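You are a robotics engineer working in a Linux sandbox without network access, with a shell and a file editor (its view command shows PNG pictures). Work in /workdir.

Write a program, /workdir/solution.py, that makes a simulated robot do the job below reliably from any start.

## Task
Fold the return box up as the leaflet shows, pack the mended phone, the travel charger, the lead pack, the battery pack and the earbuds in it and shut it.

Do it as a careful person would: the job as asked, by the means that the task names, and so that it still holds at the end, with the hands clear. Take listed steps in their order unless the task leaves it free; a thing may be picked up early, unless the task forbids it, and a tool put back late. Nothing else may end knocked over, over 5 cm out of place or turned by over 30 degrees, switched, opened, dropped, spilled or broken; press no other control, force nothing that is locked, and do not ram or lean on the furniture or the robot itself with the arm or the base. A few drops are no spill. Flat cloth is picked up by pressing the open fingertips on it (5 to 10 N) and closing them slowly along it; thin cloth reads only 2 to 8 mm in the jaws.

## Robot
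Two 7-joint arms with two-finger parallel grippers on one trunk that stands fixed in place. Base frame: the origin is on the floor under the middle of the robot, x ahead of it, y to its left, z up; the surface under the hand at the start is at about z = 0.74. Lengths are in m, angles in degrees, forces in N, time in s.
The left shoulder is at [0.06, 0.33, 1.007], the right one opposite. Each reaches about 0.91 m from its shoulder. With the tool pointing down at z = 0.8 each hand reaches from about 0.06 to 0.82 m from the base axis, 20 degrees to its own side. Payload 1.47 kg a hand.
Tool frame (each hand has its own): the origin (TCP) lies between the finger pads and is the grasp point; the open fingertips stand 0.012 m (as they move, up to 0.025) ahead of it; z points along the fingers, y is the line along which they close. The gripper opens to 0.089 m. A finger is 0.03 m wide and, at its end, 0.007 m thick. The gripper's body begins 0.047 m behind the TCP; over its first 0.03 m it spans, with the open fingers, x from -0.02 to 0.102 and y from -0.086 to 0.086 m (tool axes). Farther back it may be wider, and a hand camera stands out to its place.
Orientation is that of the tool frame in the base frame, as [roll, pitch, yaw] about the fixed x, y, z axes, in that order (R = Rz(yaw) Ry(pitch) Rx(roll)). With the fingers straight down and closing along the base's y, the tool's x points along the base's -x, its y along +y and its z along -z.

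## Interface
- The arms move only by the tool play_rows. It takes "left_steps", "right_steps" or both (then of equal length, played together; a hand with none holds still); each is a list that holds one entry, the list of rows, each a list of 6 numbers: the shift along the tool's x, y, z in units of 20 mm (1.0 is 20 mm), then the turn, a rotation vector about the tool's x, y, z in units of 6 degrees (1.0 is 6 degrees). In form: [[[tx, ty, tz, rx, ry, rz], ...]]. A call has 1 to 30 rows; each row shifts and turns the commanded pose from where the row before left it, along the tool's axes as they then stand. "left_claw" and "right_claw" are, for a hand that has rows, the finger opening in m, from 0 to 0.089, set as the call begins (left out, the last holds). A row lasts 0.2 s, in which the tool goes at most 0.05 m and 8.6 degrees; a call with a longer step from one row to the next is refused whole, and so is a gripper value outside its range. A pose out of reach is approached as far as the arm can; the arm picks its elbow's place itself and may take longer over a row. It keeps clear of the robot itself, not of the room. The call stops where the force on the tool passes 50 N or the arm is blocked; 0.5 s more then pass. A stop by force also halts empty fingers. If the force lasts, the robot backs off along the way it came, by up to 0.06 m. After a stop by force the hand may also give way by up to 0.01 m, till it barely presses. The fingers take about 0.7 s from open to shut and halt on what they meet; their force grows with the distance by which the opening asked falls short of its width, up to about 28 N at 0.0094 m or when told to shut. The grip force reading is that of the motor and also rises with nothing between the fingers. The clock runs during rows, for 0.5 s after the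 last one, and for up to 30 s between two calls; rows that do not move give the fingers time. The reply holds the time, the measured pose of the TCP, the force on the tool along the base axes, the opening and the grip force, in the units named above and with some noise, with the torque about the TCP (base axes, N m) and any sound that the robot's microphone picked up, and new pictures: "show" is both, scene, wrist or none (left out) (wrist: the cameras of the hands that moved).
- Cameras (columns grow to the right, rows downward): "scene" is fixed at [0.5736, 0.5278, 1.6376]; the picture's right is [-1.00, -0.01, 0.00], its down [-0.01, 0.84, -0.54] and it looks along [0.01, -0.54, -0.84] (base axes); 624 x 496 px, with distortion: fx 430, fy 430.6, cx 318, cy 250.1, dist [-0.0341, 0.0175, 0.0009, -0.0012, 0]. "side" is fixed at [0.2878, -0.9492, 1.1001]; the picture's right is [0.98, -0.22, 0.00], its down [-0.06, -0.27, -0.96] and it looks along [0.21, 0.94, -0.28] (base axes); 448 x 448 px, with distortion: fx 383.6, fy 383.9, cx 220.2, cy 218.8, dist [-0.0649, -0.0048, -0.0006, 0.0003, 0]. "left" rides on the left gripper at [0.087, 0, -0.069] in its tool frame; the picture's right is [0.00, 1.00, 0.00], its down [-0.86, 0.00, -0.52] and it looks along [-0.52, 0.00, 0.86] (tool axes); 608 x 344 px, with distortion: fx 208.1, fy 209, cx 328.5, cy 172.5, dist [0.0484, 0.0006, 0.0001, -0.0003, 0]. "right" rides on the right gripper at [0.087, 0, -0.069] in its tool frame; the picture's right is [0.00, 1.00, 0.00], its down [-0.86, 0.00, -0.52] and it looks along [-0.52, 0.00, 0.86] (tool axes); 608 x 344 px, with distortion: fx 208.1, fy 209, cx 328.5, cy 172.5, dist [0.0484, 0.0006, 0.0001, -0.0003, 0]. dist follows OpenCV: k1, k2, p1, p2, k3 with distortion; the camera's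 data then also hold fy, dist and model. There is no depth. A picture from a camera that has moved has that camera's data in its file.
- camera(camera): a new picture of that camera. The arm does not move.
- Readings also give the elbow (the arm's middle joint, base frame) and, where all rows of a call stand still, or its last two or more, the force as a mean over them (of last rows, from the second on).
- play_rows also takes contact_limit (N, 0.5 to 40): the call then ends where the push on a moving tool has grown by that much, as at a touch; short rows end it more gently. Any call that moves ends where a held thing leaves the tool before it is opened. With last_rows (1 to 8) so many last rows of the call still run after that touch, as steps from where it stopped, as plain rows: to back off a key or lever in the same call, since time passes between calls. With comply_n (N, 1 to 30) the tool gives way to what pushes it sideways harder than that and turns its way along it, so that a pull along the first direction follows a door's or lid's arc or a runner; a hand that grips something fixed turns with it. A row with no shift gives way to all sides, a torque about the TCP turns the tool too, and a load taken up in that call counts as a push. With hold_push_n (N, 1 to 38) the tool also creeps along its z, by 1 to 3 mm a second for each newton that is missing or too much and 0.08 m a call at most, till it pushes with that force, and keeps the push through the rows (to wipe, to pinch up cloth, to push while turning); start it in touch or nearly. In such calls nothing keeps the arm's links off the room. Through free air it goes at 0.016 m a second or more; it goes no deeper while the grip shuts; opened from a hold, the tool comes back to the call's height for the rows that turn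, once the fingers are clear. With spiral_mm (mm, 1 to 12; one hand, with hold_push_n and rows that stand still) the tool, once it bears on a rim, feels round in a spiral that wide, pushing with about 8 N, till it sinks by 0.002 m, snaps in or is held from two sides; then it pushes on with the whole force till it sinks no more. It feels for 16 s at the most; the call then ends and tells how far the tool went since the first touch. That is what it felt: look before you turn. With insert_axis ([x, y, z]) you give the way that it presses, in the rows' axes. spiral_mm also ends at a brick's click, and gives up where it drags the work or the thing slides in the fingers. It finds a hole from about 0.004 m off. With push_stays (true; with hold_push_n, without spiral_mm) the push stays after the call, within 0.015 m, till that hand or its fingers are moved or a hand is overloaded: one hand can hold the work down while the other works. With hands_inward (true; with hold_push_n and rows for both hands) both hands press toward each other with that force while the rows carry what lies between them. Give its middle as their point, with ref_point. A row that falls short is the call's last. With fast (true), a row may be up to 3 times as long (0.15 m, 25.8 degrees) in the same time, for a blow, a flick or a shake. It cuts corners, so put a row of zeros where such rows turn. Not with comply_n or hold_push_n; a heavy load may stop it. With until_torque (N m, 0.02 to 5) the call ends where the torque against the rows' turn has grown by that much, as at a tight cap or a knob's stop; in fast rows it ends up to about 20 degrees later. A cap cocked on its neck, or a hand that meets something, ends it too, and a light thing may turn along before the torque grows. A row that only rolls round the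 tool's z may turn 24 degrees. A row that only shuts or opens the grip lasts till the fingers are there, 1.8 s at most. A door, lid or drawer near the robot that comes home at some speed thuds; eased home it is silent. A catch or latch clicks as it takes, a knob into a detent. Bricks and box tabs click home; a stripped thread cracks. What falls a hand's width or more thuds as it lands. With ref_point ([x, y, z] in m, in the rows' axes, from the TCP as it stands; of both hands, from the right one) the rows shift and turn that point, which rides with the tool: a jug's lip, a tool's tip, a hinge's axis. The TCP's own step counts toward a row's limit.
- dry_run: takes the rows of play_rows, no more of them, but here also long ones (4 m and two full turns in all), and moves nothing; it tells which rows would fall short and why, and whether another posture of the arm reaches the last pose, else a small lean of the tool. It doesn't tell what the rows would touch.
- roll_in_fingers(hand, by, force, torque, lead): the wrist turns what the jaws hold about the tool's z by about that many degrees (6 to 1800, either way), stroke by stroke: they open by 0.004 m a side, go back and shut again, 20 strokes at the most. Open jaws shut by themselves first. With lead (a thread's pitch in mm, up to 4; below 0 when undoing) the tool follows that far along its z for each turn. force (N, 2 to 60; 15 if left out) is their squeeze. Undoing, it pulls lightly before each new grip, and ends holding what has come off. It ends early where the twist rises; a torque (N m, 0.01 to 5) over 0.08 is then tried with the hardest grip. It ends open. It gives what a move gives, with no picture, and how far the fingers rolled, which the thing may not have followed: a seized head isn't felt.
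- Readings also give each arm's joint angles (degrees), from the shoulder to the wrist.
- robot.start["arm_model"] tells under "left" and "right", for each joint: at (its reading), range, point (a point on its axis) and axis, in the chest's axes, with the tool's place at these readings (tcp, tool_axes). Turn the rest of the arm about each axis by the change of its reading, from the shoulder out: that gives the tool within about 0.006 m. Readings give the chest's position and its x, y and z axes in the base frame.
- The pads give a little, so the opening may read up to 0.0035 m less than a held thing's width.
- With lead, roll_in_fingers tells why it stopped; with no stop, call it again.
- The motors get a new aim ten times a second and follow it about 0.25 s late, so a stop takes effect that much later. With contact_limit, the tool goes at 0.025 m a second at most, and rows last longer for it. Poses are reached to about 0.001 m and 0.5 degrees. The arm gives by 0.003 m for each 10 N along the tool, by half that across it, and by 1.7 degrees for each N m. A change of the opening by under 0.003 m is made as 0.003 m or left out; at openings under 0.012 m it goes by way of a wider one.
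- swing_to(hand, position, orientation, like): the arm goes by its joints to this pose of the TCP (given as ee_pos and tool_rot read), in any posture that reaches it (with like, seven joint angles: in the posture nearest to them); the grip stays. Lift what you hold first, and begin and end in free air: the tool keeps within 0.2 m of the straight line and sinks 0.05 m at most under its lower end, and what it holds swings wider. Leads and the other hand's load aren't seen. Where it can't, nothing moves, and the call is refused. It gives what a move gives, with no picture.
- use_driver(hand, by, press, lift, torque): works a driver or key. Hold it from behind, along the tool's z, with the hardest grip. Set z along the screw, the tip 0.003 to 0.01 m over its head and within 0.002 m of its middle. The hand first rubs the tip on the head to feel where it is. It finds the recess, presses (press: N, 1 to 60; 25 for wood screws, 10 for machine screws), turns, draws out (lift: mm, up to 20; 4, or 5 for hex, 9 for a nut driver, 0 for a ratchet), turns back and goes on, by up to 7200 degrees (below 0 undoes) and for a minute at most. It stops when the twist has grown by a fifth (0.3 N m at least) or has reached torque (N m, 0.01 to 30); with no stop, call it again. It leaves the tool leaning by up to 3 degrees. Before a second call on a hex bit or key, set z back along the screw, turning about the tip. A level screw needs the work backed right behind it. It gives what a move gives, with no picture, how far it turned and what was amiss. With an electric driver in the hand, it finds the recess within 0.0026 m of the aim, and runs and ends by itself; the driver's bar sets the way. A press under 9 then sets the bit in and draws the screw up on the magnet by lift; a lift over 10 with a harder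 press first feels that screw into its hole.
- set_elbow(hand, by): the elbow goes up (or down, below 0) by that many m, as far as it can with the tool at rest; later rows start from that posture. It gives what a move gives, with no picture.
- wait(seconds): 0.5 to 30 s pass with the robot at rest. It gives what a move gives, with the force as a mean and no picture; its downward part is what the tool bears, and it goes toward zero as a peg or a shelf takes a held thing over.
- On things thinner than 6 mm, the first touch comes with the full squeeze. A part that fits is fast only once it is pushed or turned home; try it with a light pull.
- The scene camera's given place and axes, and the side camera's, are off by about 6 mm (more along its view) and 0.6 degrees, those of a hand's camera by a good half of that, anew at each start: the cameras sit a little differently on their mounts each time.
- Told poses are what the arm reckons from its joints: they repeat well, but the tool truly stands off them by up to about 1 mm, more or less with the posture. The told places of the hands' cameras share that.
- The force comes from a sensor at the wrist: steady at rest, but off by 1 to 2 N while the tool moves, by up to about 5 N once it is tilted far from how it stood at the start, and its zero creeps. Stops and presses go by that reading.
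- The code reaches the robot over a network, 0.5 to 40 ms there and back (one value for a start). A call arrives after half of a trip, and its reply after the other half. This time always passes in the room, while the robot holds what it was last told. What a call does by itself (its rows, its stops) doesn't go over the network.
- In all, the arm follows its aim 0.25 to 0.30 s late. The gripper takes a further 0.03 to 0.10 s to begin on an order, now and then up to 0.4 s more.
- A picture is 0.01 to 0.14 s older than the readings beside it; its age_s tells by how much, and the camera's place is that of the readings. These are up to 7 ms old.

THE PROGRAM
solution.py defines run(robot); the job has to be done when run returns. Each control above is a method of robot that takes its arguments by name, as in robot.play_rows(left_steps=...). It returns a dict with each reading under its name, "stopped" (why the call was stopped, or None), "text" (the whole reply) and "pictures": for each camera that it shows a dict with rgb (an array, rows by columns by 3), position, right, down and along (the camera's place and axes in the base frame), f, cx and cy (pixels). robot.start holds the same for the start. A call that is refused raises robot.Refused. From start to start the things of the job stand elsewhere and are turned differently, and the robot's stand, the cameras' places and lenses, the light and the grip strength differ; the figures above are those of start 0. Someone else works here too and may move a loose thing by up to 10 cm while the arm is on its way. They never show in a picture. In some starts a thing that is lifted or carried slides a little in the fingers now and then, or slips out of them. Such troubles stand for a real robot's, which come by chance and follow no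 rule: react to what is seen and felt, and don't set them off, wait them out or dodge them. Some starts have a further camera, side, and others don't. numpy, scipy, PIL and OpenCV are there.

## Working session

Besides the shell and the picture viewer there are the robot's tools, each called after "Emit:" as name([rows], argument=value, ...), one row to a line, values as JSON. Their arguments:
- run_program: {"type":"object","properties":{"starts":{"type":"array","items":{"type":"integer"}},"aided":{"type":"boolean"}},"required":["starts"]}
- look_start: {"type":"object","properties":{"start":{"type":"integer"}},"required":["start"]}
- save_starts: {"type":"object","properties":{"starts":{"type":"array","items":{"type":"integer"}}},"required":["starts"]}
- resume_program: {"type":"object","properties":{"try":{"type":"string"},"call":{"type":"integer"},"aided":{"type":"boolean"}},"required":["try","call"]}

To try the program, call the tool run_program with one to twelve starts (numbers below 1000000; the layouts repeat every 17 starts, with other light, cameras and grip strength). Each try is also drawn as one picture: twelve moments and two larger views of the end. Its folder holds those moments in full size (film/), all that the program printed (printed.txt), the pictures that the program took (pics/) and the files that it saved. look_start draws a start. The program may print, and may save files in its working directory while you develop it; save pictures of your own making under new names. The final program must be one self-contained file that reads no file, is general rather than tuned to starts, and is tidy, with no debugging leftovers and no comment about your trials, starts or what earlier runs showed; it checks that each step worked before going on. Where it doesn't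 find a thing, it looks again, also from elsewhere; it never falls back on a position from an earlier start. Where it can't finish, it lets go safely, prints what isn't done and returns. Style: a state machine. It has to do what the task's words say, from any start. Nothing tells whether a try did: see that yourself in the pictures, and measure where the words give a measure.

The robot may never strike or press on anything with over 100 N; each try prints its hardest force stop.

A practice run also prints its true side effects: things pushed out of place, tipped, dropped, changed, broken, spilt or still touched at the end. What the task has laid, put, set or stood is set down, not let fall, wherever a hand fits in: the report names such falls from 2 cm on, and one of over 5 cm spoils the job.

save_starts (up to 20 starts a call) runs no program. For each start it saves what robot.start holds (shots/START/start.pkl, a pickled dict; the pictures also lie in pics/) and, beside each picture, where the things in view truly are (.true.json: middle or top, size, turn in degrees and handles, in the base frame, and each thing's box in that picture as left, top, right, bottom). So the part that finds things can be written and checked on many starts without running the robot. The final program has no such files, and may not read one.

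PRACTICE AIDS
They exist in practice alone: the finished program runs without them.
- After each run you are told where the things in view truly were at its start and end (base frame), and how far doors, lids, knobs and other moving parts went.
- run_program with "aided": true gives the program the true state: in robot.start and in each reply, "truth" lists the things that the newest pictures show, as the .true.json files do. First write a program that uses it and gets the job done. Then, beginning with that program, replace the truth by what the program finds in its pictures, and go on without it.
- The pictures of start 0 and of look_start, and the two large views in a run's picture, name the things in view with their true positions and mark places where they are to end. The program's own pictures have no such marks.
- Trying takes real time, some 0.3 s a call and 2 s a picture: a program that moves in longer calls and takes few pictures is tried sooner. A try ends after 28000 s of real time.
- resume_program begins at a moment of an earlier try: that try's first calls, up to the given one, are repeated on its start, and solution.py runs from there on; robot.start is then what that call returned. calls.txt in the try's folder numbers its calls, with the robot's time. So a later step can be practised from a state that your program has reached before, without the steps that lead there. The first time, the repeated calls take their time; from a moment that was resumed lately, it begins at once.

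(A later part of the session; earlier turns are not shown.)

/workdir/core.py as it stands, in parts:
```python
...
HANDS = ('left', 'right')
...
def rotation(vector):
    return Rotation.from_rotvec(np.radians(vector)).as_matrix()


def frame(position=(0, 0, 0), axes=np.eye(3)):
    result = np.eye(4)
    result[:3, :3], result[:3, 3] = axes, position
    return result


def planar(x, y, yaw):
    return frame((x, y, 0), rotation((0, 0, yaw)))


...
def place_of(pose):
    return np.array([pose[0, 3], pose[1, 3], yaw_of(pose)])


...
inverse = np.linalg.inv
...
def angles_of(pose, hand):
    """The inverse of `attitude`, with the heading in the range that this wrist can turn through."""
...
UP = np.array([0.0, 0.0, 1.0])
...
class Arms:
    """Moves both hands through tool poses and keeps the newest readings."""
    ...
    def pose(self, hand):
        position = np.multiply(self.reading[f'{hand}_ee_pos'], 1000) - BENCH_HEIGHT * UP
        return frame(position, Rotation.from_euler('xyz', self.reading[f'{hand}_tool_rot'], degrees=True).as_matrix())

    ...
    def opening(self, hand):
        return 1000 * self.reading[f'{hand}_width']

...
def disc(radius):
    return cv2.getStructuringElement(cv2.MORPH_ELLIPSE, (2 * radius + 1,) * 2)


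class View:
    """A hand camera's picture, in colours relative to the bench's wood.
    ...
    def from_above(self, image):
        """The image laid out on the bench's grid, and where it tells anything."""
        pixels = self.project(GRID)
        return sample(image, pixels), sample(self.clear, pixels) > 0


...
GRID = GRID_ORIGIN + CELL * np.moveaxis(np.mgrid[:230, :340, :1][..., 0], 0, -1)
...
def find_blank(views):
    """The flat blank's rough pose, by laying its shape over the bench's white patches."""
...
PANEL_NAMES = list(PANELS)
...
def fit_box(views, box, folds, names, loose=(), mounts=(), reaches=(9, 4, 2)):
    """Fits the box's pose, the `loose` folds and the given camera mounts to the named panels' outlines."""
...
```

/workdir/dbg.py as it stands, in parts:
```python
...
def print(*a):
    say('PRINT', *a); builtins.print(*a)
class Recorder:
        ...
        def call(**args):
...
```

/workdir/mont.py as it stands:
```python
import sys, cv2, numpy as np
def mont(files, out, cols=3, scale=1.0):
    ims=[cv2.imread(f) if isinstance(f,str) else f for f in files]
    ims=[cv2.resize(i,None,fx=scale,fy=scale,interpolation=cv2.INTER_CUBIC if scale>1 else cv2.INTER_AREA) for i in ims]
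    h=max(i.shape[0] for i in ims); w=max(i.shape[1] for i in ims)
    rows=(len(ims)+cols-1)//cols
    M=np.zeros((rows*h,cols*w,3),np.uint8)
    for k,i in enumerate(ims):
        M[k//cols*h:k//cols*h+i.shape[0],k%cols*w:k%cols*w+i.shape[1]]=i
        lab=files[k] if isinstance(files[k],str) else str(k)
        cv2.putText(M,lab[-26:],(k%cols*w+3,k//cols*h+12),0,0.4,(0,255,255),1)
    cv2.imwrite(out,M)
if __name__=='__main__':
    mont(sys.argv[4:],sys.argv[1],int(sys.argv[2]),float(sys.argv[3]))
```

View /workdir/v/a.png

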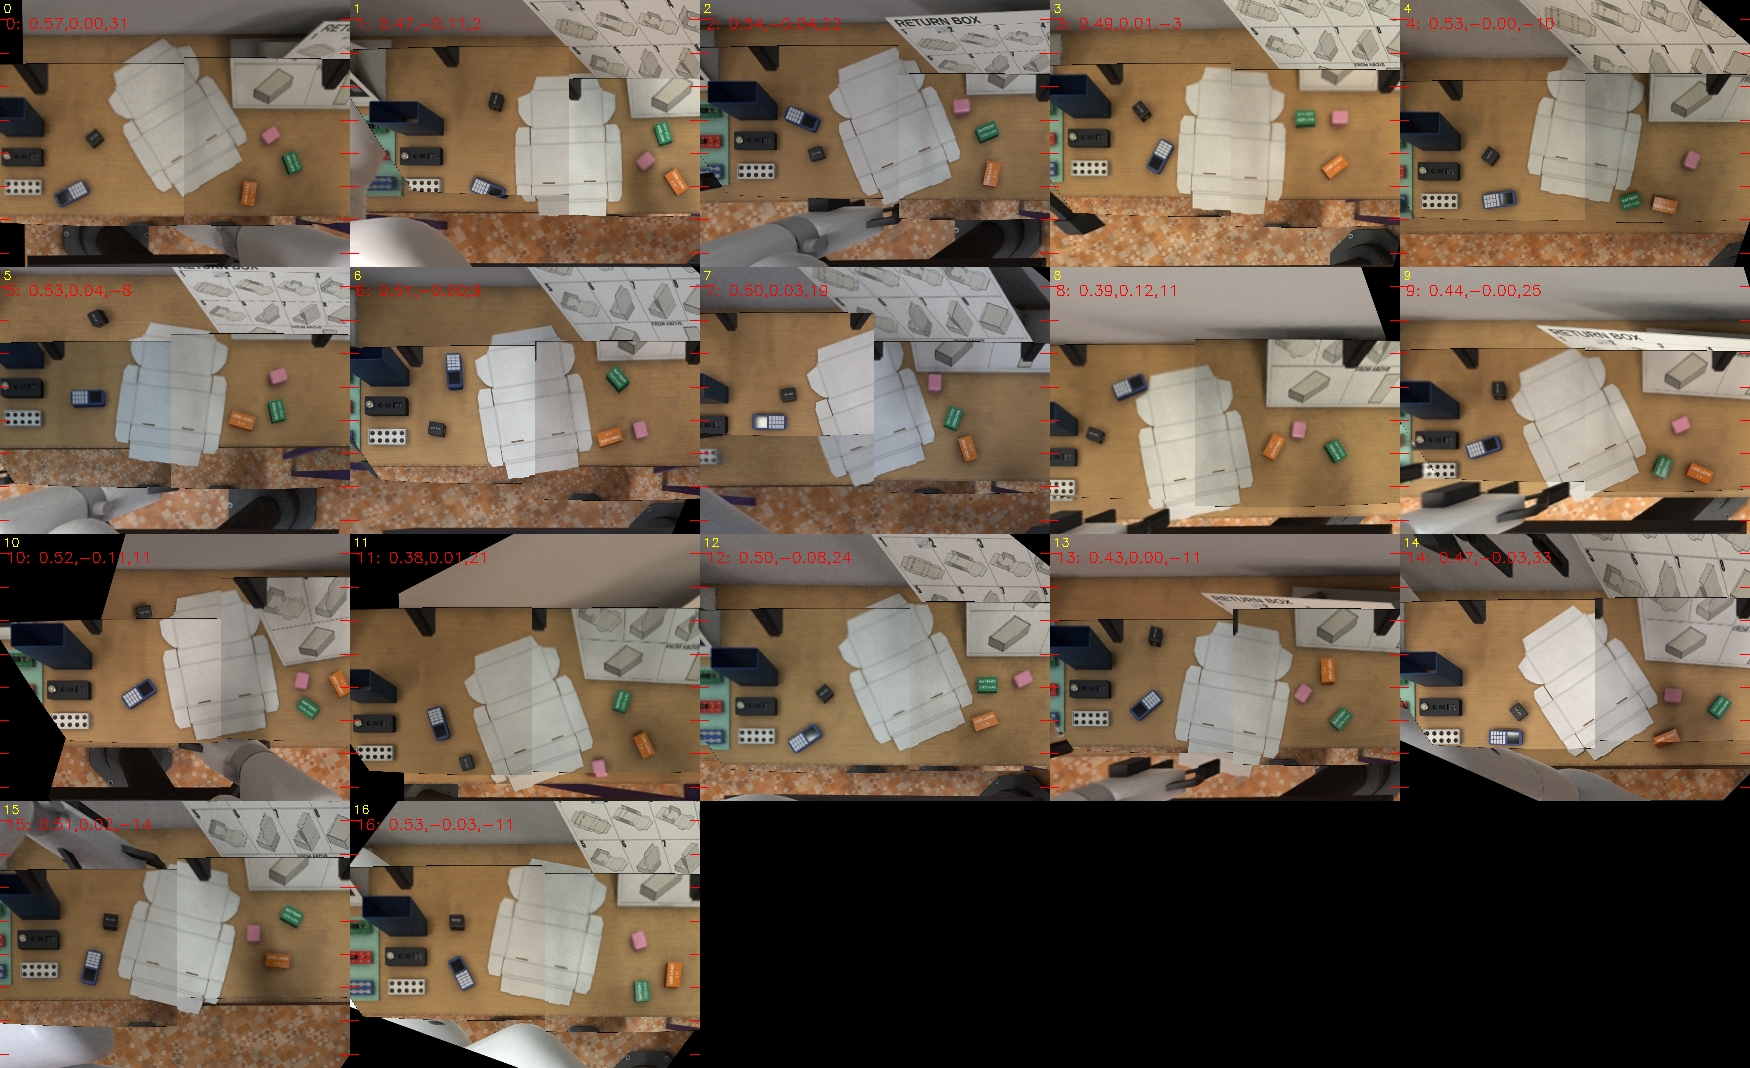

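```bash
cd /workdir && python3 - <<'E'
import pickle, numpy as np
np.set_printoptions(precision=3,suppress=True,linewidth=200)
from core import *
c=pickle.load(open('runs/036_start17/calls.pkl','rb'))
am=c[0][2]['arm_model']
for h in HANDS:
    print(h, am[h].keys() if isinstance(am[h],dict) else type(am[h]))
    print(am[h])
for s in (17,18,22):
    c=pickle.load(open(f'runs/036_start{s}/calls.pkl','rb'))
    print(s)
    last={}
    for i,(n,a,o,t) in enumerate(c[:16]):
        row=''
        for h in HANDS:
            P=frame(np.multiply(o[h+'_ee_pos'],1000),Rotation.from_euler('xyz',o[h+'_tool_rot'],degrees=True).as_matrix())
            row+=f" {np.round(P[:3,3]).astype(int)} h{angles_of(P,h)[0]:.0f} J{np.round(o[h+'_joint angles']).astype(int)}"
        print(i,row)
E
```

```text
left dict_keys(['at', 'range', 'point', 'axis', 'slides', 'tcp', 'tool_axes'])
{'at': [107.93, -31.1, -78.8, 117.39, -32.14, 72.37, -138.34], 'range': [[-175.0, 175.0], [-116.0, 118.0], [-175.0, 175.0], [-3.0, 181.0], [-175.0, 175.0], [-95.0, 178.0], [-175.0, 175.0]], 'point': [[0.06, 0.33, 0.0], [0.06, 0.33, 0.0], [0.1066, 0.474, 0.2509], [0.1529, 0.4498, 0.2561], [0.4385, 0.2499, 0.2142], [0.4385, 0.2499, 0.2142], [0.495, 0.1993, 0.1171]], 'axis': [[0.0, 0.0, -1.0], [0.9514, -0.3079, 0.0], [-0.159, -0.4915, -0.8562], [0.4434, 0.7394, -0.5067], [-0.7101, 0.6347, 0.3048], [0.6664, 0.7456, 0.0], [0.0016, -0.0014, 1.0]], 'slides': [False, False, False, False, False, False, False], 'tcp': [0.4948, 0.1996, -0.0327], 'tool_axes': [[-1.0, 0.0022, 0.0016], [0.0022, 1.0, 0.0014], [-0.0016, 0.0014, -1.0]]}
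right dict_keys(['at', 'range', 'point', 'axis', 'slides', 'tcp', 'tool_axes'])
{'at': [79.54, -33.36, -46.22, 121.63, -23.63, 83.42, -138.68], 'range': [[-175.0, 175.0], [-116.0, 118.0], [-175.0, 175.0], [-3.0, 181.0], [-175.0, 175.0], [-95.0, 178.0], [-175.0, 175.0]], 'point': [[0.06, -0.33, 0.0], [0.06, -0.33, 0.0], [0.0307, -0.4884, 0.2447], [0.0735, -0.4655, 0.2647], [0.3556, -0.2588, 0.2962], [0.3556, -0.2588, 0.2962], [0.4128, -0.2086, 0.1993]], 'axis': [[0.0, 0.0, 1.0], [-0.9834, 0.1816, 0.0], [-0.0999, -0.5408, 0.8352], [-0.571, 0.7186, 0.397], [0.7462, 0.6559, -0.114], [-0.6603, 0.751, -0.0014], [0.0013, -0.0006, -1.0]], 'slides': [False, False, False, False, False, False, False], 'tcp': [0.413, -0.2087, 0.0495], 'tool_axes': [[-1.0, 0.0, -0.0013], [0.0, 1.0, -0.0006], [0.0013, -0.0006, -1.0]]}
17
0  [495 200 974] h-180 J[ 108  -31  -79  117  -32   72 -138] [ 413 -209 1056] h180 J[  80  -33  -46  122  -24   83 -139]
1  [ 465   79 1015] h-102 J[111  -1 -78 109  -1  71 -69] [ 596 -122 1015] h168 J[  65   32  -60   82   27   82 -164]
2  [486 157 964] h-47 J[ 96  -6 -72 119  -6  63 -21] [ 676 -136  965] h113 J[  50   51  -61   63   43   87 -115]
3  [513 116 855] h33 J[ 86  32 -68 117  36  56  33] [649 -95 854] h33 J[ 63  61 -68  78  56  78 -39]
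4  [533 122 953] h33 J[109  35 -89 119  24  51  43] [663 -77 953] h33 J[ 75  50 -76  91  64  64 -45]
5  [462 170 954] h32 J[ 122   24 -108  125   25   65   33] [ 672 -172  954] h31 J[ 54  55 -73  70  51  88 -41]
6  [383 334 824] h-63 J[ 140   17 -138  157   19   38  -78] [ 672 -171  954] h31 J[ 54  55 -73  70  51  88 -41]
7  [384 333 788] h-63 J[ 134    8 -132  158   12   28  -72] [ 672 -171  954] h31 J[ 54  55 -73  70  51  88 -41]
8  [384 334 768] h-63 J[ 130    2 -130  159    3   23  -66] [ 672 -171  954] h31 J[ 54  55 -73  70  51  88 -41]
9  [384 334 768] h-63 J[ 130    2 -130  159    3   23  -66] [ 672 -171  954] h31 J[ 54  55 -73  70  51  88 -41]
10  [384 333 828] h-63 J[ 140   18 -138  156   19   38  -77] [ 672 -171  954] h31 J[ 54  55 -73  70  51  88 -41]
11  [588  12 828] h122 J[ 175  -48 -130   87  -40   63  175] [ 672 -172  954] h31 J[ 54  55 -73  70  51  88 -41]
12  [588  13 803] h121 J[ 175  -51 -132   88  -41   61  175] [ 672 -171  954] h31 J[ 54  55 -72  70  51  88 -41]
13  [463 171 954] h32 J[110 -39 -75 124 -39  72  84] [ 672 -171  954] h31 J[ 54  55 -72  70  51  88 -41]
14  [542 266 822] h-140 J[117 -76 -88 117 -77  85 -86] [ 672 -171  954] h31 J[ 54  55 -72  70  51  88 -41]
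15  [544 266 795] h-140 J[117 -78 -91 118 -80  84 -86] [ 672 -172  954] h31 J[ 54  55 -72  70  51  88 -41]
18
0  [ 386   64 1058] h-180 J[  37  -11    2  114    0   77 -141] [ 425 -432 1050] h180 J[-71 -29  44 122  20  80 146]
1  [ 422   14 1014] h-132 J[ 36   1   5 108   0  71 -91] [ 434 -226 1014] h138 J[-104  -98   44  118   72  134  176]
2  [ 430   21 1007] h-124 J[ 35   1   5 109   0  70 -84] [ 436 -228 1013] h136 J[-110 -102   40  117   75  139  175]
22
0  [ 430  172 1036] h-180 J[  40  -16  -14  121   -4   74 -153] [ 498 -273  992] h180 J[  80  -17  -66  119  -17   69 -159]
1  [ 511  165 1014] h-144 J[  35    1  -15  108    0   71 -124] [ 473  -72 1015] h126 J[ 82   3 -51 107   2  71 -96]
2  [580 209 965] h-89 J[ 31  13 -20 102   5  66 -79] [ 525 -137  964] h71 J[ 79  13 -60 109  12  65 -57]
3  [571 160 855] h-9 J[ 43  23 -28 110  13  51   0] [532 -86 854] h-9 J[ 82  36 -62 110  38  58  11]
4  [591 152 953] h-9 J[ 50   6 -31 120   0  35  10] [555 -86 952] h-9 J[104  31 -82 116  28  45  19]
5  [560 236 955] h-8 J[ 42   9 -33 110   5  62  -2] [ 502 -159  954] h-8 J[104  21 -90 117  23  65  12]
6  [560 284 823] h-88 J[ 30  19 -26 120  12  43 -91] [ 502 -159  954] h-8 J[103  21 -90 117  23  65  12]
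7  [560 284 787] h-88 J[ 28  24 -24 121  15  38 -94] [ 502 -159  954] h-8 J[103  21 -90 117  23  65  12]
8  [560 284 768] h-88 J[ 27  26 -22 121  17  36 -95] [ 502 -159  954] h-8 J[103  21 -90 117  23  65  12]
9  [560 284 768] h-88 J[ 27  26 -22 121  17  36 -95] [ 502 -159  954] h-8 J[103  21 -90 117  23  65  12]
10  [560 283 829] h-88 J[ 31  19 -27 120  13  44 -92] [ 502 -159  955] h-8 J[103  21 -90 117  23  65  12]
11  [555  35 829] h81 J[ 70  40 -48 100  35  56  90] [ 502 -159  954] h-8 J[103  21 -90 117  23  65  12]
12  [555  35 781] h81 J[ 68  44 -44 101  38  51  88] [ 502 -159  954] h-8 J[103  21 -90 117  23  65  12]
13  [555  35 771] h81 J[ 67  45 -43 100  38  50  88] [ 502 -159  954] h-8 J[103  21 -90 117  23  65  12]
14  [555  35 771] h82 J[ 67  45 -43 100  39  51  89] [ 502 -159  954] h-8 J[103  21 -90 117  23  65  12]
15  [555  36 834] h82 J[ 70  39 -47  99  33  57  92] [ 502 -159  954] h-8 J[103  21 -90 117  23  65  12]
```

```bash
cd /workdir && grep -l "0.0635 -0.054" runs/*/log.txt; for r in 016 017 018 019 020; do echo == $r; wc -l runs/${r}_start11/log.txt; done; f=$(grep -l "0.0635 -0.054" runs/*/log.txt | tail -1); cut -c1-170 $f; grep -l "t180" runs/*/log.txt
```

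```text
runs/022_start11/log.txt
== 016
23 runs/016_start11/log.txt
== 017
16 runs/017_start11/log.txt
== 018
52 runs/018_start11/log.txt
== 019
48 runs/019_start11/log.txt
== 020
31 runs/020_start11/log.txt
#1 137s -0.065 -0.028 L(-46,62,14.7) F(2,-1,4) w36.3 | LFE90 RBE80 RS90 WT98 IW44 FW88 LS90 LBE83 box(0,0,0,t0)
#2 138s -0.065 -0.028 L(-46,62,6.4) F(2,0,6) w36.9 | LFE90 RBE80 RS90 WT98 IW55 FW89 LS90 LBE83 box(0,0,0,t0)
#3 139s -0.066 -0.035 L(-50,62,6.6) F(1,0,6) w31.3 | LFE90 RBE80 RS90 WT98 IW58 FW89 LS90 LBE83 box(0,0,0,t0)
#4 140s -0.066 -0.042 L(-51,62,5.9) F(7,0,4) w26.0 | LFE90 RBE80 RS90 WT97 IW61 FW89 LS90 LBE83 box(0,0,0,t0)
#5 141s -0.065 -0.049 L(-54,62,6.1) F(7,-2,1) w22.3 | LFE90 RBE80 RS90 WT87 IW76 FW89 LS90 LBE83 box(-1,0,0,t0)
#6 142s -0.0635 -0.054 L(-56,62,6.4) F(6,-0,4) w17.7 | LFE90 RBE80 RS90 WT77 IW92 FW89 LS90 LBE83 box(-1,0,0,t0)
#7 144s squeeze L(-56,62,6.4) F(5,-0,4) w17.0 | LFE90 RBE80 RS90 WT76 IW94 FW89 LS90 LBE83 box(-1,0,0,t0)
#8 145s down L(-60,62,6.4) F(2,-0,4) w9.3 | LFE90 RBE80 RS90 WT72 IW109 FW90 LS90 LBE83 box(-2,1,0,t0)
#9 147s free L(-61,62,6.8) F(0,0,-0) w30.4 | LFE90 RBE80 RS90 WT78 IW100 FW90 LS90 LBE83 box(-2,1,0,t0)
#10 149s free L(-60,62,10.8) F(0,0,-0) w60.5 | LFE90 RBE80 RS90 WT79 IW100 FW90 LS90 LBE83 box(-2,1,0,t0)
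#11 150s done L(-61,63,101.3) F(0,0,-0) w60.5 R(13,-50,82.7) F(-0,-1,0) | RBE80 RS90 WT79 IW100 FW90 LS90 LBE83 RFE90 box(-5,-0,0,t0)
runs/011_start11/log.txt
runs/012_start11/log.txt
runs/014_start11/log.txt
runs/015_start11/log.txt
runs/016_start11/log.txt
runs/018_start11/log.txt
runs/019_start11/log.txt
runs/020_start11/log.txt
```

```bash
cd /workdir && cut -c1-190 runs/035_start11/log.txt; grep -h -i "reach\|meet\|joint" runs/036_start*/log.txt | cut -c1-330 | head -8
```

```text
#2 355s  L(33,20,74.2) F(0,0,2) R(-78,-1,33.9) F(-2,0,-1) w70.1 | WT85 FW89 IW94 L62 LF53 BW90 LLW90 LBE90 LS89 box(0,-0,0,t0)
#3 356s  L(34,20,74.3) F(-0,1,2) R(-100,-0,78.1) F(-0,-0,-0) w70.1 | WT85 FW89 IW94 L61 LF53 BW90 LLW90 LBE90 LS89 box(0,-0,0,t0)
#4 358s f130 L(35,20,74.7) F(1,0,2) R(-82,-0,68.0) F(-2,1,-0) w70.1 | WT85 FW89 IW94 L61 LF71 BW90 LLW90 LBE90 LS89 box(0,-0,0,t0)
#5 359s f146 L(35,20,74.6) F(2,-0,2) R(-74,-0,60.7) F(-3,0,-0) w70.1 | WT85 FW89 IW94 L62 LF86 BW89 LLW90 LBE90 LS89 box(0,-0,0,t0)
#6 360s f162 L(35,20,74.5) F(3,-0,2) R(-65,-0,55.8) F(-3,0,-0) w70.1 | WT85 FW89 IW94 L62 LF101 BW89 LLW90 LBE90 LS89 box(0,-0,0,t0)
#8 361s l66 L(34,20,72.7) F(3,2,8) R(-65,-0,53.2) F(-4,1,-3) w69.8 | WT85 FW89 IW94 L64 LF102 BW90 LLW90 LBE90 LS89 box(0,-0,0,t0)
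#9 362s l72 L(31,20,67.1) F(4,1,6) R(-65,-1,53.2) F(-4,0,-2) w69.8 | WT85 FW89 IW94 L69 LF104 BW90 LLW90 LBE90 LS89 box(-0,-1,0,t0)
#10 363s l78 L(30,19,62.4) F(4,1,6) R(-67,-0,52.7) F(-4,-0,-2) w69.8 | WT85 FW89 IW94 L75 LF99 BW90 LLW90 LBE90 LS89 box(-0,-1,0,t0)
call 10
#11 364s  L(28,20,60.2) F(1,-0,3) R(-79,-0,85.3) F(0,0,0) w70.1 | WT85 FW89 IW94 L79 LF98 BW90 LLW90 LBE90 LS89 box(-0,-1,0,t0)
#12 364s  L(27,20,55.8) F(2,-1,2) R(-80,0,84.9) F(-0,-0,-0) w70.1 | WT85 FW89 IW94 L85 LF94 BW90 LLW90 LBE90 LS89 box(-0,-1,0,t0)
#13 366s  L(27,21,54.1) F(0,1,1) R(-52,-0,56.1) F(0,0,0) w70.1 | WT85 FW89 IW94 L88 LF92 BW89 LLW90 LBE90 LS89 box(-0,-1,0,t0)
#14 368s press R(-52,-0,50.0) F(-1,-0,11) w71.6 | WT86 FW90 IW94 L92 LF86 BW88 LLW90 LBE89 LS89 box(-0,-1,0,t0)
#15 369s  L(15,21,99.5) F(0,2,-0) R(-52,-1,49.9) F(-2,-2,12) w71.6 | WT87 FW90 IW94 L92 LF86 BW88 LLW90 LBE89 RLW94 box(-0,-1,0,t0)
#16 377s wait L(15,21,99.6) F(1,2,-1) R(-52,-1,50.0) F(-2,-2,12) w71.6 | WT87 FW90 IW94 L93 LF86 BW87 LLW90 LBE89 RLW94 box(-0,-1,0,t0)
call 17
#18 378s  R(-54,-2,118.1) F(-1,-0,-0) w70.1 stopped in row 2 (right hand): the held thing left the tool; the commanded pose is now the measured one | WT87 FW89 IW94 L93 LF86 BW87 LLW90 LBE89
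#19 384s wait L(15,20,100.0) F(0,-0,-0) R(-54,-2,118.3) F(-1,0,-0) w70.1 | WT87 FW89 IW94 L93 LF86 BW87 LLW90 LBE89 LS89 box(-0,-1,0,t0)
#20 404s wait L(15,20,100.0) F(0,0,-1) R(-54,-2,118.2) F(-0,-0,-0) w70.1 | WT87 FW89 IW94 L93 LF86 BW87 LLW90 LBE89 LS89 box(-0,-1,0,t0)
#23 406s wait L(15,20,100.0) F(0,0,-1) R(-54,-2,118.3) F(-0,0,-0) w70.1 | WT87 FW89 IW94 L93 LF86 BW87 LLW90 LBE89 LS89 box(-0,-1,0,t0)
#12 27s pack:742 L(25,1,39.6) F(0,0,-0) w43.9 left hand out of reach, approached as far as the arm can: row 2 (row 2: joint 1, 7 at its end (1 is at the shoulder); short by 0.025 m and 0 |  B(567,0,31)
TROUBLE the arm was held up: out of reach
#2 3s survey:711 L(-31,127,242.7) F(0,0,0) R(-38,-122,248.3) F(0,-0,0) right hand out of reach, approached as far as the arm can: row 1 (row 1: the arm would meet the other arm; short by 0.01 m and 6.0 degrees) |  B(470,-106,2)
    raise Trouble(f'the arm was held up: {reply["stopped"] or "out of reach"}')
<run_path>.Trouble: the arm was held up: out of reach
#17 35s pack:729 L(202,231,136.3) F(-0,-0,0) w61.9 left hand out of reach, approached as far as the arm can: row 7 (row 7: the arm is stretched; short by 0.013 m and 3.0 degrees) |  B(533,39,-8)
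TROUBLE the arm was held up: out of reach
#48 107s pack:742 R(1,77,53.0) F(-0,-0,-0) w58.1 right hand out of reach, approached as far as the arm can: row 1 (row 1: the arm would meet the other arm; short by 0.012 m and 0.0 degrees) |  B(533,39,-8)
```

```bash
cd /workdir && cut -c1-150 runs/020_start11/log.txt; cut -c1-150 runs/021_start11/log.txt; cat exp/e9.py; python3 - <<'E'
import pickle
c=pickle.load(open('runs/036_start18/calls.pkl','rb'))
print(c[2][2]['text']); print(c[2][2].keys()); print(c[0][2]['pictures']['left'].keys())
E
```

```text
#2 108s press R(21,-50,2.5) F(-2,-0,30) | LBE83 RBE80 LFE73 RS86 RFE77 WT1 box(-2,1,-0,t0)
#5 112s e0 L(-169,63,-0.1) F(-9,2,4) | LBE83 RBE80 LFE73 RS86 RFE77 WT1 box(0,0,-0,t0)
#6 113s e1 L(-168,64,-0.1) F(-7,-0,1) | LBE83 RBE80 LFE73 RS86 RFE77 WT1 box(1,-0,-0,t0)
off [4.2078 0.5583 0.15  ]
#7 114s s12 L(-163,65,18.5) F(-10,2,1) | LBE83 RBE80 LFE73 RS86 FW6 IW5 RFE77 WT6 box(2,0,-1,t0)
#8 115s s20 L(-157,66,31.1) F(-12,3,2) | LBE83 RBE80 LFE73 RS86 FW8 IW11 RFE77 WT12 box(3,-0,-1,t0)
#9 116s s26 L(-150,67,38.2) F(-12,6,4) | LBE83 RBE80 LFE73 RS86 FW6 IW15 RFE77 WT21 box(4,-0,-2,t0)
#10 117s release L(-177,63,19.2) F(0,0,-0) | LBE83 RBE80 LFE73 RS86 RFE77 WT5 box(4,-0,-2,t0)
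#12 120s e0 L(-169,64,0.2) F(-9,1,1) | LBE83 RBE80 LFE73 RS86 RFE77 WT4 box(0,0,0,t0)
#13 121s e1 L(-169,64,0.6) F(-6,0,0) | LBE83 RBE80 LFE73 RS86 RFE77 WT5 box(0,0,0,t0)
off [2.0616 0.5016 1.5   ]
#14 122s a12 L(-164,65,20.5) F(-10,1,2) | LBE83 RBE80 LFE73 RS86 FW4 IW7 RFE77 WT14 box(1,-0,0,t0)
#15 123s a22 L(-154,65,35.1) F(-11,3,4) | LBE83 RBE80 LFE73 RS86 FW4 IW15 RFE77 WT24 box(1,-0,0,t0)
#16 124s a42 L(-129,64,55.0) F(-4,1,1) | LBE83 RBE80 LFE73 RS86 FW8 IW14 RFE77 WT52 box(1,-0,0,t0)
#17 125s a70 L(-96,64,71.4) F(-3,2,0) | LS84 RBE80 LFE74 RS86 FW29 IW13 RFE77 WT64 box(1,-0,0,t0)
#18 126s a100 L(-55,63,78.1) F(-2,0,1) | LS79 RBE80 LFE82 RS81 FW61 IW10 RFE83 WT65 box(1,-0,0,t0)
#19 127s t125 L(-46,63,79.0) F(-2,1,1) | LS79 RBE80 LFE84 RS81 FW70 IW9 RFE85 WT61 box(1,-0,0,t0)
#20 128s t140 L(-37,63,74.3) F(-1,1,2) | LS79 RBE80 LFE86 RS81 FW75 IW9 RFE86 WT64 box(1,-0,0,t0)
#21 129s open L(-66,63,74.2) F(-1,-0,2) w58.0 | LS79 RBE80 LFE86 RS81 FW75 IW9 RFE86 WT64 box(1,-0,0,t0)
#22 130s t180 L(-54,62,50.0) F(-0,-0,3) w58.3 | LS88 RBE80 LFE88 RS88 FW77 IW12 RFE88 WT90 box(1,-0,0,t0)
#23 131s -0.083 -0.025 L(-50,62,43.8) F(4,3,8) w59.5 | LS90 RBE80 LFE89 RS90 FW77 IW14 RFE89 WT93 box(1,-0,0,t0)
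#24 132s -0.074 -0.026 L(-47,62,42.0) F(1,4,12) w50.5 | LS90 RBE80 LFE89 RS90 FW78 IW24 RFE89 WT87 box(1,-0,0,t0)
#25 134s -0.066 -0.026 L(-45,62,33.5) F(0,-0,3) w40.0 stopped in row 3 (left hand): the held thing left the tool; the commanded pose is now the measur
#26 135s -0.064 -0.028 L(-45,62,26.3) F(1,-0,4) w36.3 | LS90 RBE80 LFE90 RS90 FW88 IW33 RFE90 WT97 box(1,-0,0,t0)
#27 137s -0.0635 -0.034 L(-47,62,21.6) F(0,0,7) w30.4 | LS90 RBE80 LFE90 RS90 FW88 IW44 RFE90 WT98 box(1,-0,0,t0)
#28 138s -0.063 -0.041 L(-51,62,18.2) F(2,0,6) w23.6 | LS90 RBE80 LFE90 RS90 FW89 IW57 RFE90 WT98 box(1,-0,0,t0)
#29 139s -0.063 -0.048 L(-52,62,17.1) F(5,0,6) w21.1 | LS90 RBE80 LFE90 RS90 FW89 IW62 RFE90 WT97 box(1,-0,0,t0)
#30 140s -0.0625 -0.054 L(-53,62,17.3) F(8,1,6) w20.8 | LS90 RBE80 LFE90 RS90 FW89 IW65 RFE90 WT95 box(0,0,0,t0)
#31 141s squeeze L(-53,62,17.3) F(8,1,6) w20.8 | LS90 RBE80 LFE90 RS90 FW89 IW66 RFE90 WT94 box(0,0,0,t0)
#32 143s free L(-52,61,18.6) F(3,-1,1) w25.7 | LS90 RBE80 LFE90 RS90 FW88 IW59 RFE90 WT93 box(0,0,0,t0)
#33 145s done L(-59,62,98.5) F(0,0,-1) w26.7 R(14,-51,82.2) F(-0,-0,-0) | LS90 RBE80 BW2 LFE89 RS90 FW87 IW52 RFE89 WT85 box(-15,2,0,t14)
#1 137s -0.0635 -0.034 L(-49,62,19.4) F(0,0,6) w30.4 | LFE90 RBE80 RS90 WT98 IW46 FW88 LS90 RFE90 box(0,0,0,t0)
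#2 138s -0.0635 -0.04 L(-51,62,18.4) F(3,-2,1) w25.7 | LFE90 RBE80 RS90 WT98 IW54 FW88 LS90 RFE90 box(0,0,0,t0)
#3 139s -0.0635 -0.045 L(-53,62,18.6) F(4,-4,-3) w20.8 | LFE90 RBE80 RS90 WT97 IW61 FW89 LS90 RFE90 box(0,0,0,t0)
#4 140s -0.063 -0.05 L(-55,62,18.8) F(6,-5,-9) w20.5 | LFE90 RBE80 RS90 WT96 IW63 FW89 LS90 RFE90 box(-2,1,0,t0)
#5 141s -0.0625 -0.054 L(-57,63,19.2) F(5,-6,-9) w19.5 | LFE90 RBE80 RS90 WT92 IW69 FW89 LS90 RFE90 box(-3,1,0,t0)
#6 142s squeeze L(-58,63,19.2) F(4,-5,-9) w19.2 | LFE90 RBE80 RS90 WT90 IW72 FW89 LS90 RFE90 box(-3,2,0,t0)
#7 144s down L(-58,63,19.1) F(3,3,6) w18.9 | LFE90 RBE80 RS90 WT90 IW72 FW89 LS90 RFE90 box(-3,2,0,t0)
#8 146s free L(-57,63,20.9) F(3,-0,2) w30.7 | LFE90 RBE80 RS90 WT87 IW63 FW88 LS90 RFE90 box(-4,2,0,t0)
#9 148s free L(-58,63,24.2) F(0,0,1) w60.1 | LFE89 RBE80 RS90 WT79 IW53 FW85 LS90 RFE89 box(-4,2,0,t0)
#10 149s done L(-59,62,101.2) F(0,-0,0) w60.1 R(14,-50,83.2) F(-0,-0,0) | LFE87 RBE80 RS90 WT56 IW40 FW51 LS90 RFE87 box(-6,1,0,t0)
def run(robot):
    b=Bot(robot)
    first=b.truth['return box']['yaw']==-69
    for h in HANDS:
        sg=SIGN[h]; o=OTHER[h]
        c=Crease(b,[-0.015,sg*0.1115],sg*90,0.0472)
        hold_at(b,o,[0.02,-sg*0.062],att(0,0,-sg*12),c.xy(0.053,0.03),n=28,bias=(0,sg*0.002))
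        L=c.L; r=L-0.009
        fold_flat(b,h,c,138,0,log=0); b.wait(0.5)
        def again(peak,dwell):
            b.go(h,[c.arc(50,L+0.008),c.arc(55,r)]+[c.arc(a,r) for a in np.linspace(70,peak,int((peak-70)/14)+2)],hold=1,tag=f'peak{peak}')
            if dwell: b.wait(dwell,tag=None)
            b.go(h,[c.arc(a,r) for a in np.linspace(peak,110,4)[1:]]+[c.arc(95,r),c.arc(75,r),c.arc(62,r),c.arc(55,L+0.008)],tag=f'rest after {dwell}')
        if h=='left' and first:
            for d in (3,6,20,30): again(138,d)
            b.wait(10)
        elif h=='left':
            for p in (150,160,170,180): again(p,4)
            b.wait(5)
        else:
            again(150 if first else 165,12)
            b.wait(5)
clock: 3.0
left_ee_pos: [0.4302, 0.0214, 1.0071]
left_tool_rot: [179.9, 0.0, -124.2]
left_force: [0.0, 0.0, 0.0]
left_wrist_torque: [-0.01, -0.02, 0.01]
left_width: 0.0
left_grasp_force: 20.2
left_joint angles: [35.3, 1.0, 4.6, 109.0, 0.0, 70.0, -84.4]
left_elbow: [0.105, 0.2931, 1.299]
right_ee_pos: [0.4364, -0.2275, 1.0127]
right_tool_rot: [-179.9, 0.2, 136.3]
right_force: [0.1, -0.3, 0.3]
right_wrist_torque: [0.04, 0.0, -0.01]
right_width: 0.0
right_grasp_force: 22.1
right_joint angles: [-109.8, -101.8, 40.0, 117.4, 75.3, 139.3, 175.2]
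right_elbow: [0.1921, -0.064, 0.986]
right hand out of reach, approached as far as the arm can: row 1 (row 1: the arm would meet the other arm; short by 0.01 m and 6.0 degrees)
left joints allow a turn about the tool's z of: [90.0, -260.0]
right joints allow a turn about the tool's z of: [0.0, -360.0]
chest position: [0.0, 0.0, 1.007]
chest axes: [[1.0, 0.0, 0.0], [0.0, 1.0, 0.0001], [0.0, -0.0001, 1.0]]
dict_keys(['stopped', 'text', 'clock', 'left_ee_pos', 'left_tool_rot', 'left_force', 'left_wrist_torque', 'left_width', 'left_grasp_force', 'left_joint angles', 'left_elbow', 'right_ee_pos', 'right_tool_rot', 'right_force', 'right_wrist_torque', 'right_width', 'right_grasp_force', 'right_joint angles', 'right_elbow', 'right hand out of reach, approached as far as the arm can', "left joints allow a turn about the tool's z of", "right joints allow a turn about the tool's z of", 'chest position', 'chest axes', 'truth', 'pictures'])
dict_keys(['position', 'right', 'down', 'along', 'f', 'cx', 'cy', 'fy', 'dist', 'model', 'age_s', 'rgb'])
```

```bash
cd /workdir && cat t2.py | head -50; cat t3.py | head -40; nproc; free -g | head -2
```

```text
from core import *
import pickle,time, tools
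np.set_printoptions(precision=1,suppress=True)
class R: pass
for s in range(17):
    r=R(); r.start=pickle.load(open(f'shots/{s}/start.pkl','rb')); a=Arms(r)
    t0=time.time(); tr=tools.truth(s)
    views=[View(r.start['pictures'][h],a.pose(h),a.opening(h),np.zeros(6)) for h in HANDS]
    o=''
    for n in THINGS:
        o+=f' |{n[0]}'
        for v in views:
            for g in sightings(v,n,lambda p:0 if 200<p[0]<900 and abs(p[1])<600 else None):
                d=g.pose[:2,3]-np.array(tr[n]['centre'][:2])*1000
                o+=f" ({length(d):.0f},{(yaw_of(g.pose)-tr[n]['yaw']+90)%180-90:.0f},s{g.support:.2f})"
    print(s,o,f'{time.time()-t0:.1f}')
from core import *
import pickle,time, tools
class R: pass
ims=[]
for s in (0,2,3,4,8,11,14):
    r=R(); r.start=pickle.load(open(f'shots/{s}/start.pkl','rb')); a=Arms(r); tr=tools.truth(s)
    n='earbuds'; h='right' if s!=11 else 'left'
    v=View(r.start['pictures'][h],a.pose(h),a.opening(h),np.zeros(6))
    P=planar(*np.array(tr[n]['centre'][:2])*1000,tr[n]['yaw'])
    g=fit_thing(v,n,lambda x:planar(*x),best_match(v,n,P[:3,3]),0.01)
    c=v.project(P[:3,3]+[0,0,10]).round().astype(int)
    im=r.start['pictures'][h]['rgb'][...,::-1]; m=np.clip((v.colour@np.float32(CONTRASTS[n]))*200+60,0,255).astype(np.uint8)
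    cr=lambda I:cv2.resize(np.pad(I,[(45,45),(45,45),(0,0)])[c[1]+23:c[1]+67,c[0]+23:c[0]+67],None,fx=5,fy=5,interpolation=cv2.INTER_NEAREST)
    A,B=cr(im),cr(np.dstack([m]*3))
    for p in silhouette(v,n,g.pose)[1]:
        for I in (A,B): cv2.circle(I,tuple(((p-c+22.5)*5).astype(int)),1,(0,255,0))
    ims.append(np.concatenate([A,B],0))
cv2.imwrite('v/m.png',np.concatenate(ims,1))
2
               total        used        free      shared  buff/cache   available
Mem:               3           0           3           0           0           3
```

```bash
cd /workdir && cat > off.py <<'E'
from core import *
import pickle, glob, time
from mont import mont
np.set_printoptions(precision=1,suppress=True,linewidth=200)
def load(d): return pickle.load(open(d+'/calls.pkl','rb'))
def tool(o,h): return frame(np.multiply(o[h+'_ee_pos'],1000)-740*UP,Rotation.from_euler('xyz',o[h+'_tool_rot'],degrees=True).as_matrix())
def pic(o,h):
    p=dict(o['pictures'][h]); p['rgb']=cv2.imdecode(p['rgb'],1); return p
def views_of(call,mounts):
    o=call[2]
    return [View(pic(o,h),tool(o,h),o[h+'_width']*1000,mounts[h]) for h in HANDS if h in o['pictures']]
def true_box(call):
    b=call[3]['return box']; return planar(b['centre'][0]*1000,b['centre'][1]*1000,(b['yaw']+180)%180-90)
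def true_folds(call):
    return {k[11:].replace('lid ','') if k!='return box lid' else 'lid':t['now'] for k,t in call[3].items() if 'now' in t}
def true_thing(call,n):
    t=call[3][n]; return frame((t['centre'][0]*1000,t['centre'][1]*1000,(t['centre'][2]-t['size'][2]/2)*1000-740),rotation((0,0,t['yaw'])))
E
cat > t4.py <<'E'
from off import *
import itertools
res={}
for d in sorted(glob.glob('runs/036_start*')):
    c=load(d)
    if len(c)<5: continue
    for sub in ((0,1,2,3,4),(0,2,3,4),(0,3,4),(0,4),(0,2,4)):
        m={h:np.zeros(6) for h in HANDS}
        V=[views_of(c[i],m) for i in range(5)]
        box=find_blank(V[0])
        vs=sum((V[i] for i in sub),[])
        box,_=fit_box(vs,box,{},PANEL_NAMES,mounts=list(m.values()))
        if sub==(0,1,2,3,4): ref=box
        res.setdefault(sub,[]).append(np.r_[place_of(inverse(ref)@box),place_of(inverse(true_box(c[0]))@box)])
for k,v in res.items(): print(k,np.abs(v).max(0),np.round(np.mean(v,0),2),np.round(np.std(v,0),2))
E
time python3 t4.py
```

```text
(0, 1, 2, 3, 4) [0.  0.  0.  1.6 0.9 0.5] [ 0.  -0.  -0.  -0.9  0.2  0. ] [0.  0.  0.  0.6 0.6 0.3]
(0, 2, 3, 4) [0.3 0.1 0.1 1.6 1.  0.5] [ 0.1 -0.  -0.  -0.8  0.2  0. ] [0.1 0.1 0.  0.5 0.7 0.3]
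(0, 3, 4) [0.3 0.3 0.1 1.6 1.  0.5] [ 0.1 -0.1 -0.  -0.7  0.1  0. ] [0.1 0.1 0.1 0.6 0.7 0.3]
(0, 4) [0.8 0.2 0.2 1.1 1.1 0.6] [ 0.5  0.  -0.  -0.4  0.2  0. ] [0.1 0.1 0.1 0.6 0.7 0.3]
(0, 2, 4) [0.3 0.3 0.1 1.4 1.1 0.6] [ 0.1  0.   0.  -0.8  0.2  0. ] [0.1 0.1 0.  0.5 0.7 0.3]
real	0m20.651s
user	0m35.475s
sys	0m0.194s
```

```bash
cd /workdir && cat > t5.py <<'E'
from off import *
ims=[]
for d in sorted(glob.glob('runs/036_start*'))[:12]:
    c=load(d)
    if len(c)<5: continue
    m={h:np.zeros(6) for h in HANDS}
    vs=sum((views_of(c[i],m) for i in (0,3,4)),[])
    votes=0;cnt=0
    for v in vs:
        wood=((abs(v.red)<0.09)&(abs(v.blue)<0.15)&(v.colour[...,1]>0.3)).astype(np.float32)
        w,s=v.from_above(wood); votes=np.maximum(votes,w*s); cnt=cnt+s
    col,s=vs[-1].from_above(vs[-1].colour); col2,s2=vs[-2].from_above(vs[-2].colour)
    col=np.where((s2&((GRID[...,1]>0)|~s))[...,None],col2,col*s[...,None])
    A=np.clip(col*[170,130,90],0,255).astype(np.uint8)[::-1,::-1,::-1]
    B=np.dstack([votes*255,votes*255,np.where(cnt>0,votes*255,120)]).astype(np.uint8)[::-1,::-1]
    ims.append(np.concatenate([A,B],0))
mont(ims,'v/a.png',5,1.0)
E
python3 t5.py
```

```text
(no output)
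```

View /workdir/v/a.png

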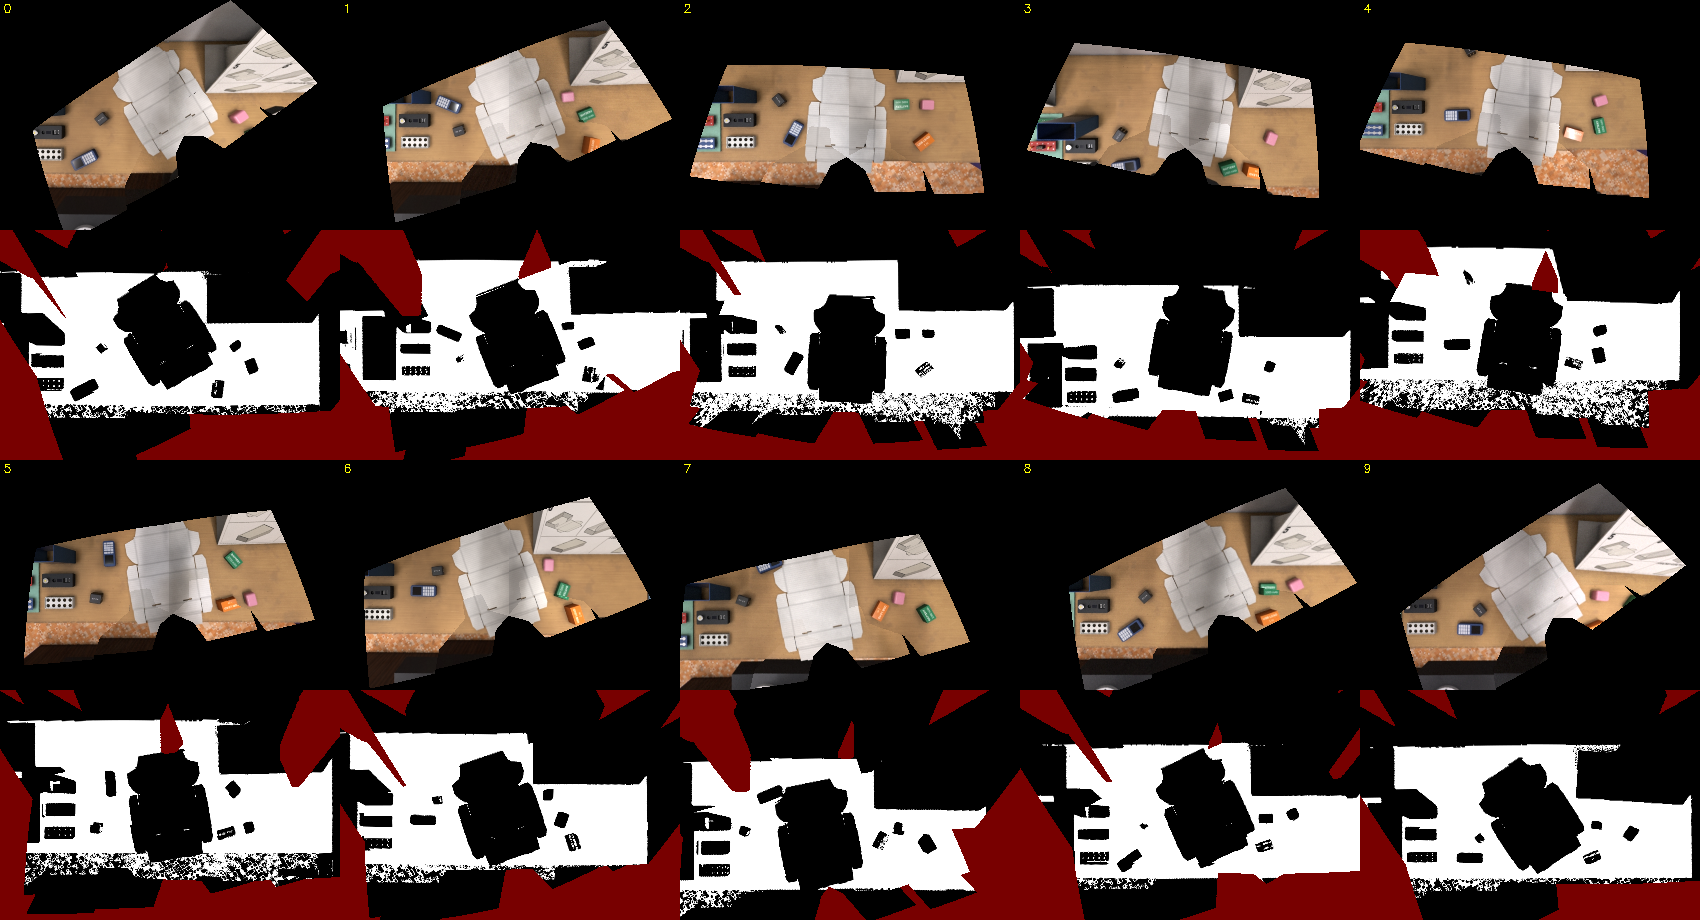

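```bash
cd /workdir && cat > t5.py <<'E'
from off import *
ims=[]
class R: pass
def wood(v):
    w=((abs(v.red)<0.07)&(abs(v.blue)<0.12)&(v.colour[...,1]>0.3)).astype(np.uint8)
    return cv2.morphologyEx(cv2.medianBlur(w,3),cv2.MORPH_OPEN,disc(3)).astype(np.float32)
def do(vs,lab):
    tot=0;cnt=0
    for v in vs:
        w,s=v.from_above(wood(v)); tot=tot+w*s; cnt=cnt+s
    share=tot/np.maximum(cnt,1)
    rows=(share>0.8).sum(1)
    step=np.convolve(rows,[1,1,1,-1,-1,-1],'same')
    e=GRID[np.argmax(step[:100]),0,0]
    B=np.dstack([share*255,share*255,np.where(cnt>0,share*255,120)]).astype(np.uint8)
    B[int((e-100)/4),::3]=(0,255,0)
    B=B[::-1,::-1].copy(); cv2.putText(B,f'{lab} {e:.0f}',(30,14),0,0.5,(0,255,255))
    ims.append(B); print(lab,e,end='; ')
for d in sorted(glob.glob('runs/036_start*'))[:12]:
    c=load(d)
    if len(c)<5: continue
    m={h:np.zeros(6) for h in HANDS}
    do(sum((views_of(c[i],m) for i in (0,3,4)),[]),int(d[14:])%17)
for s in range(17):
    r=R(); r.start=pickle.load(open(f'shots/{s}/start.pkl','rb')); a=Arms(r)
    do([View(r.start['pictures'][h],a.pose(h),a.opening(h),np.zeros(6)) for h in HANDS],s)
mont(ims[:25],'v/a.png',5,1.0)
E
python3 t5.py
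```

```text
0 320.0; 2 376.0; 3 372.0; 4 272.0; 5 424.0; 6 368.0; 7 324.0; 8 224.0; 12 268.0; 14 272.0; 0 316.0; 1 324.0; 2 364.0; 3 372.0; 4 304.0; 5 424.0; 6 368.0; 7 320.0; 8 252.0; 9 292.0; 10 344.0; 11 248.0; 12 272.0; 13 324.0; 14 324.0; 15 368.0; 16 320.0; 
```

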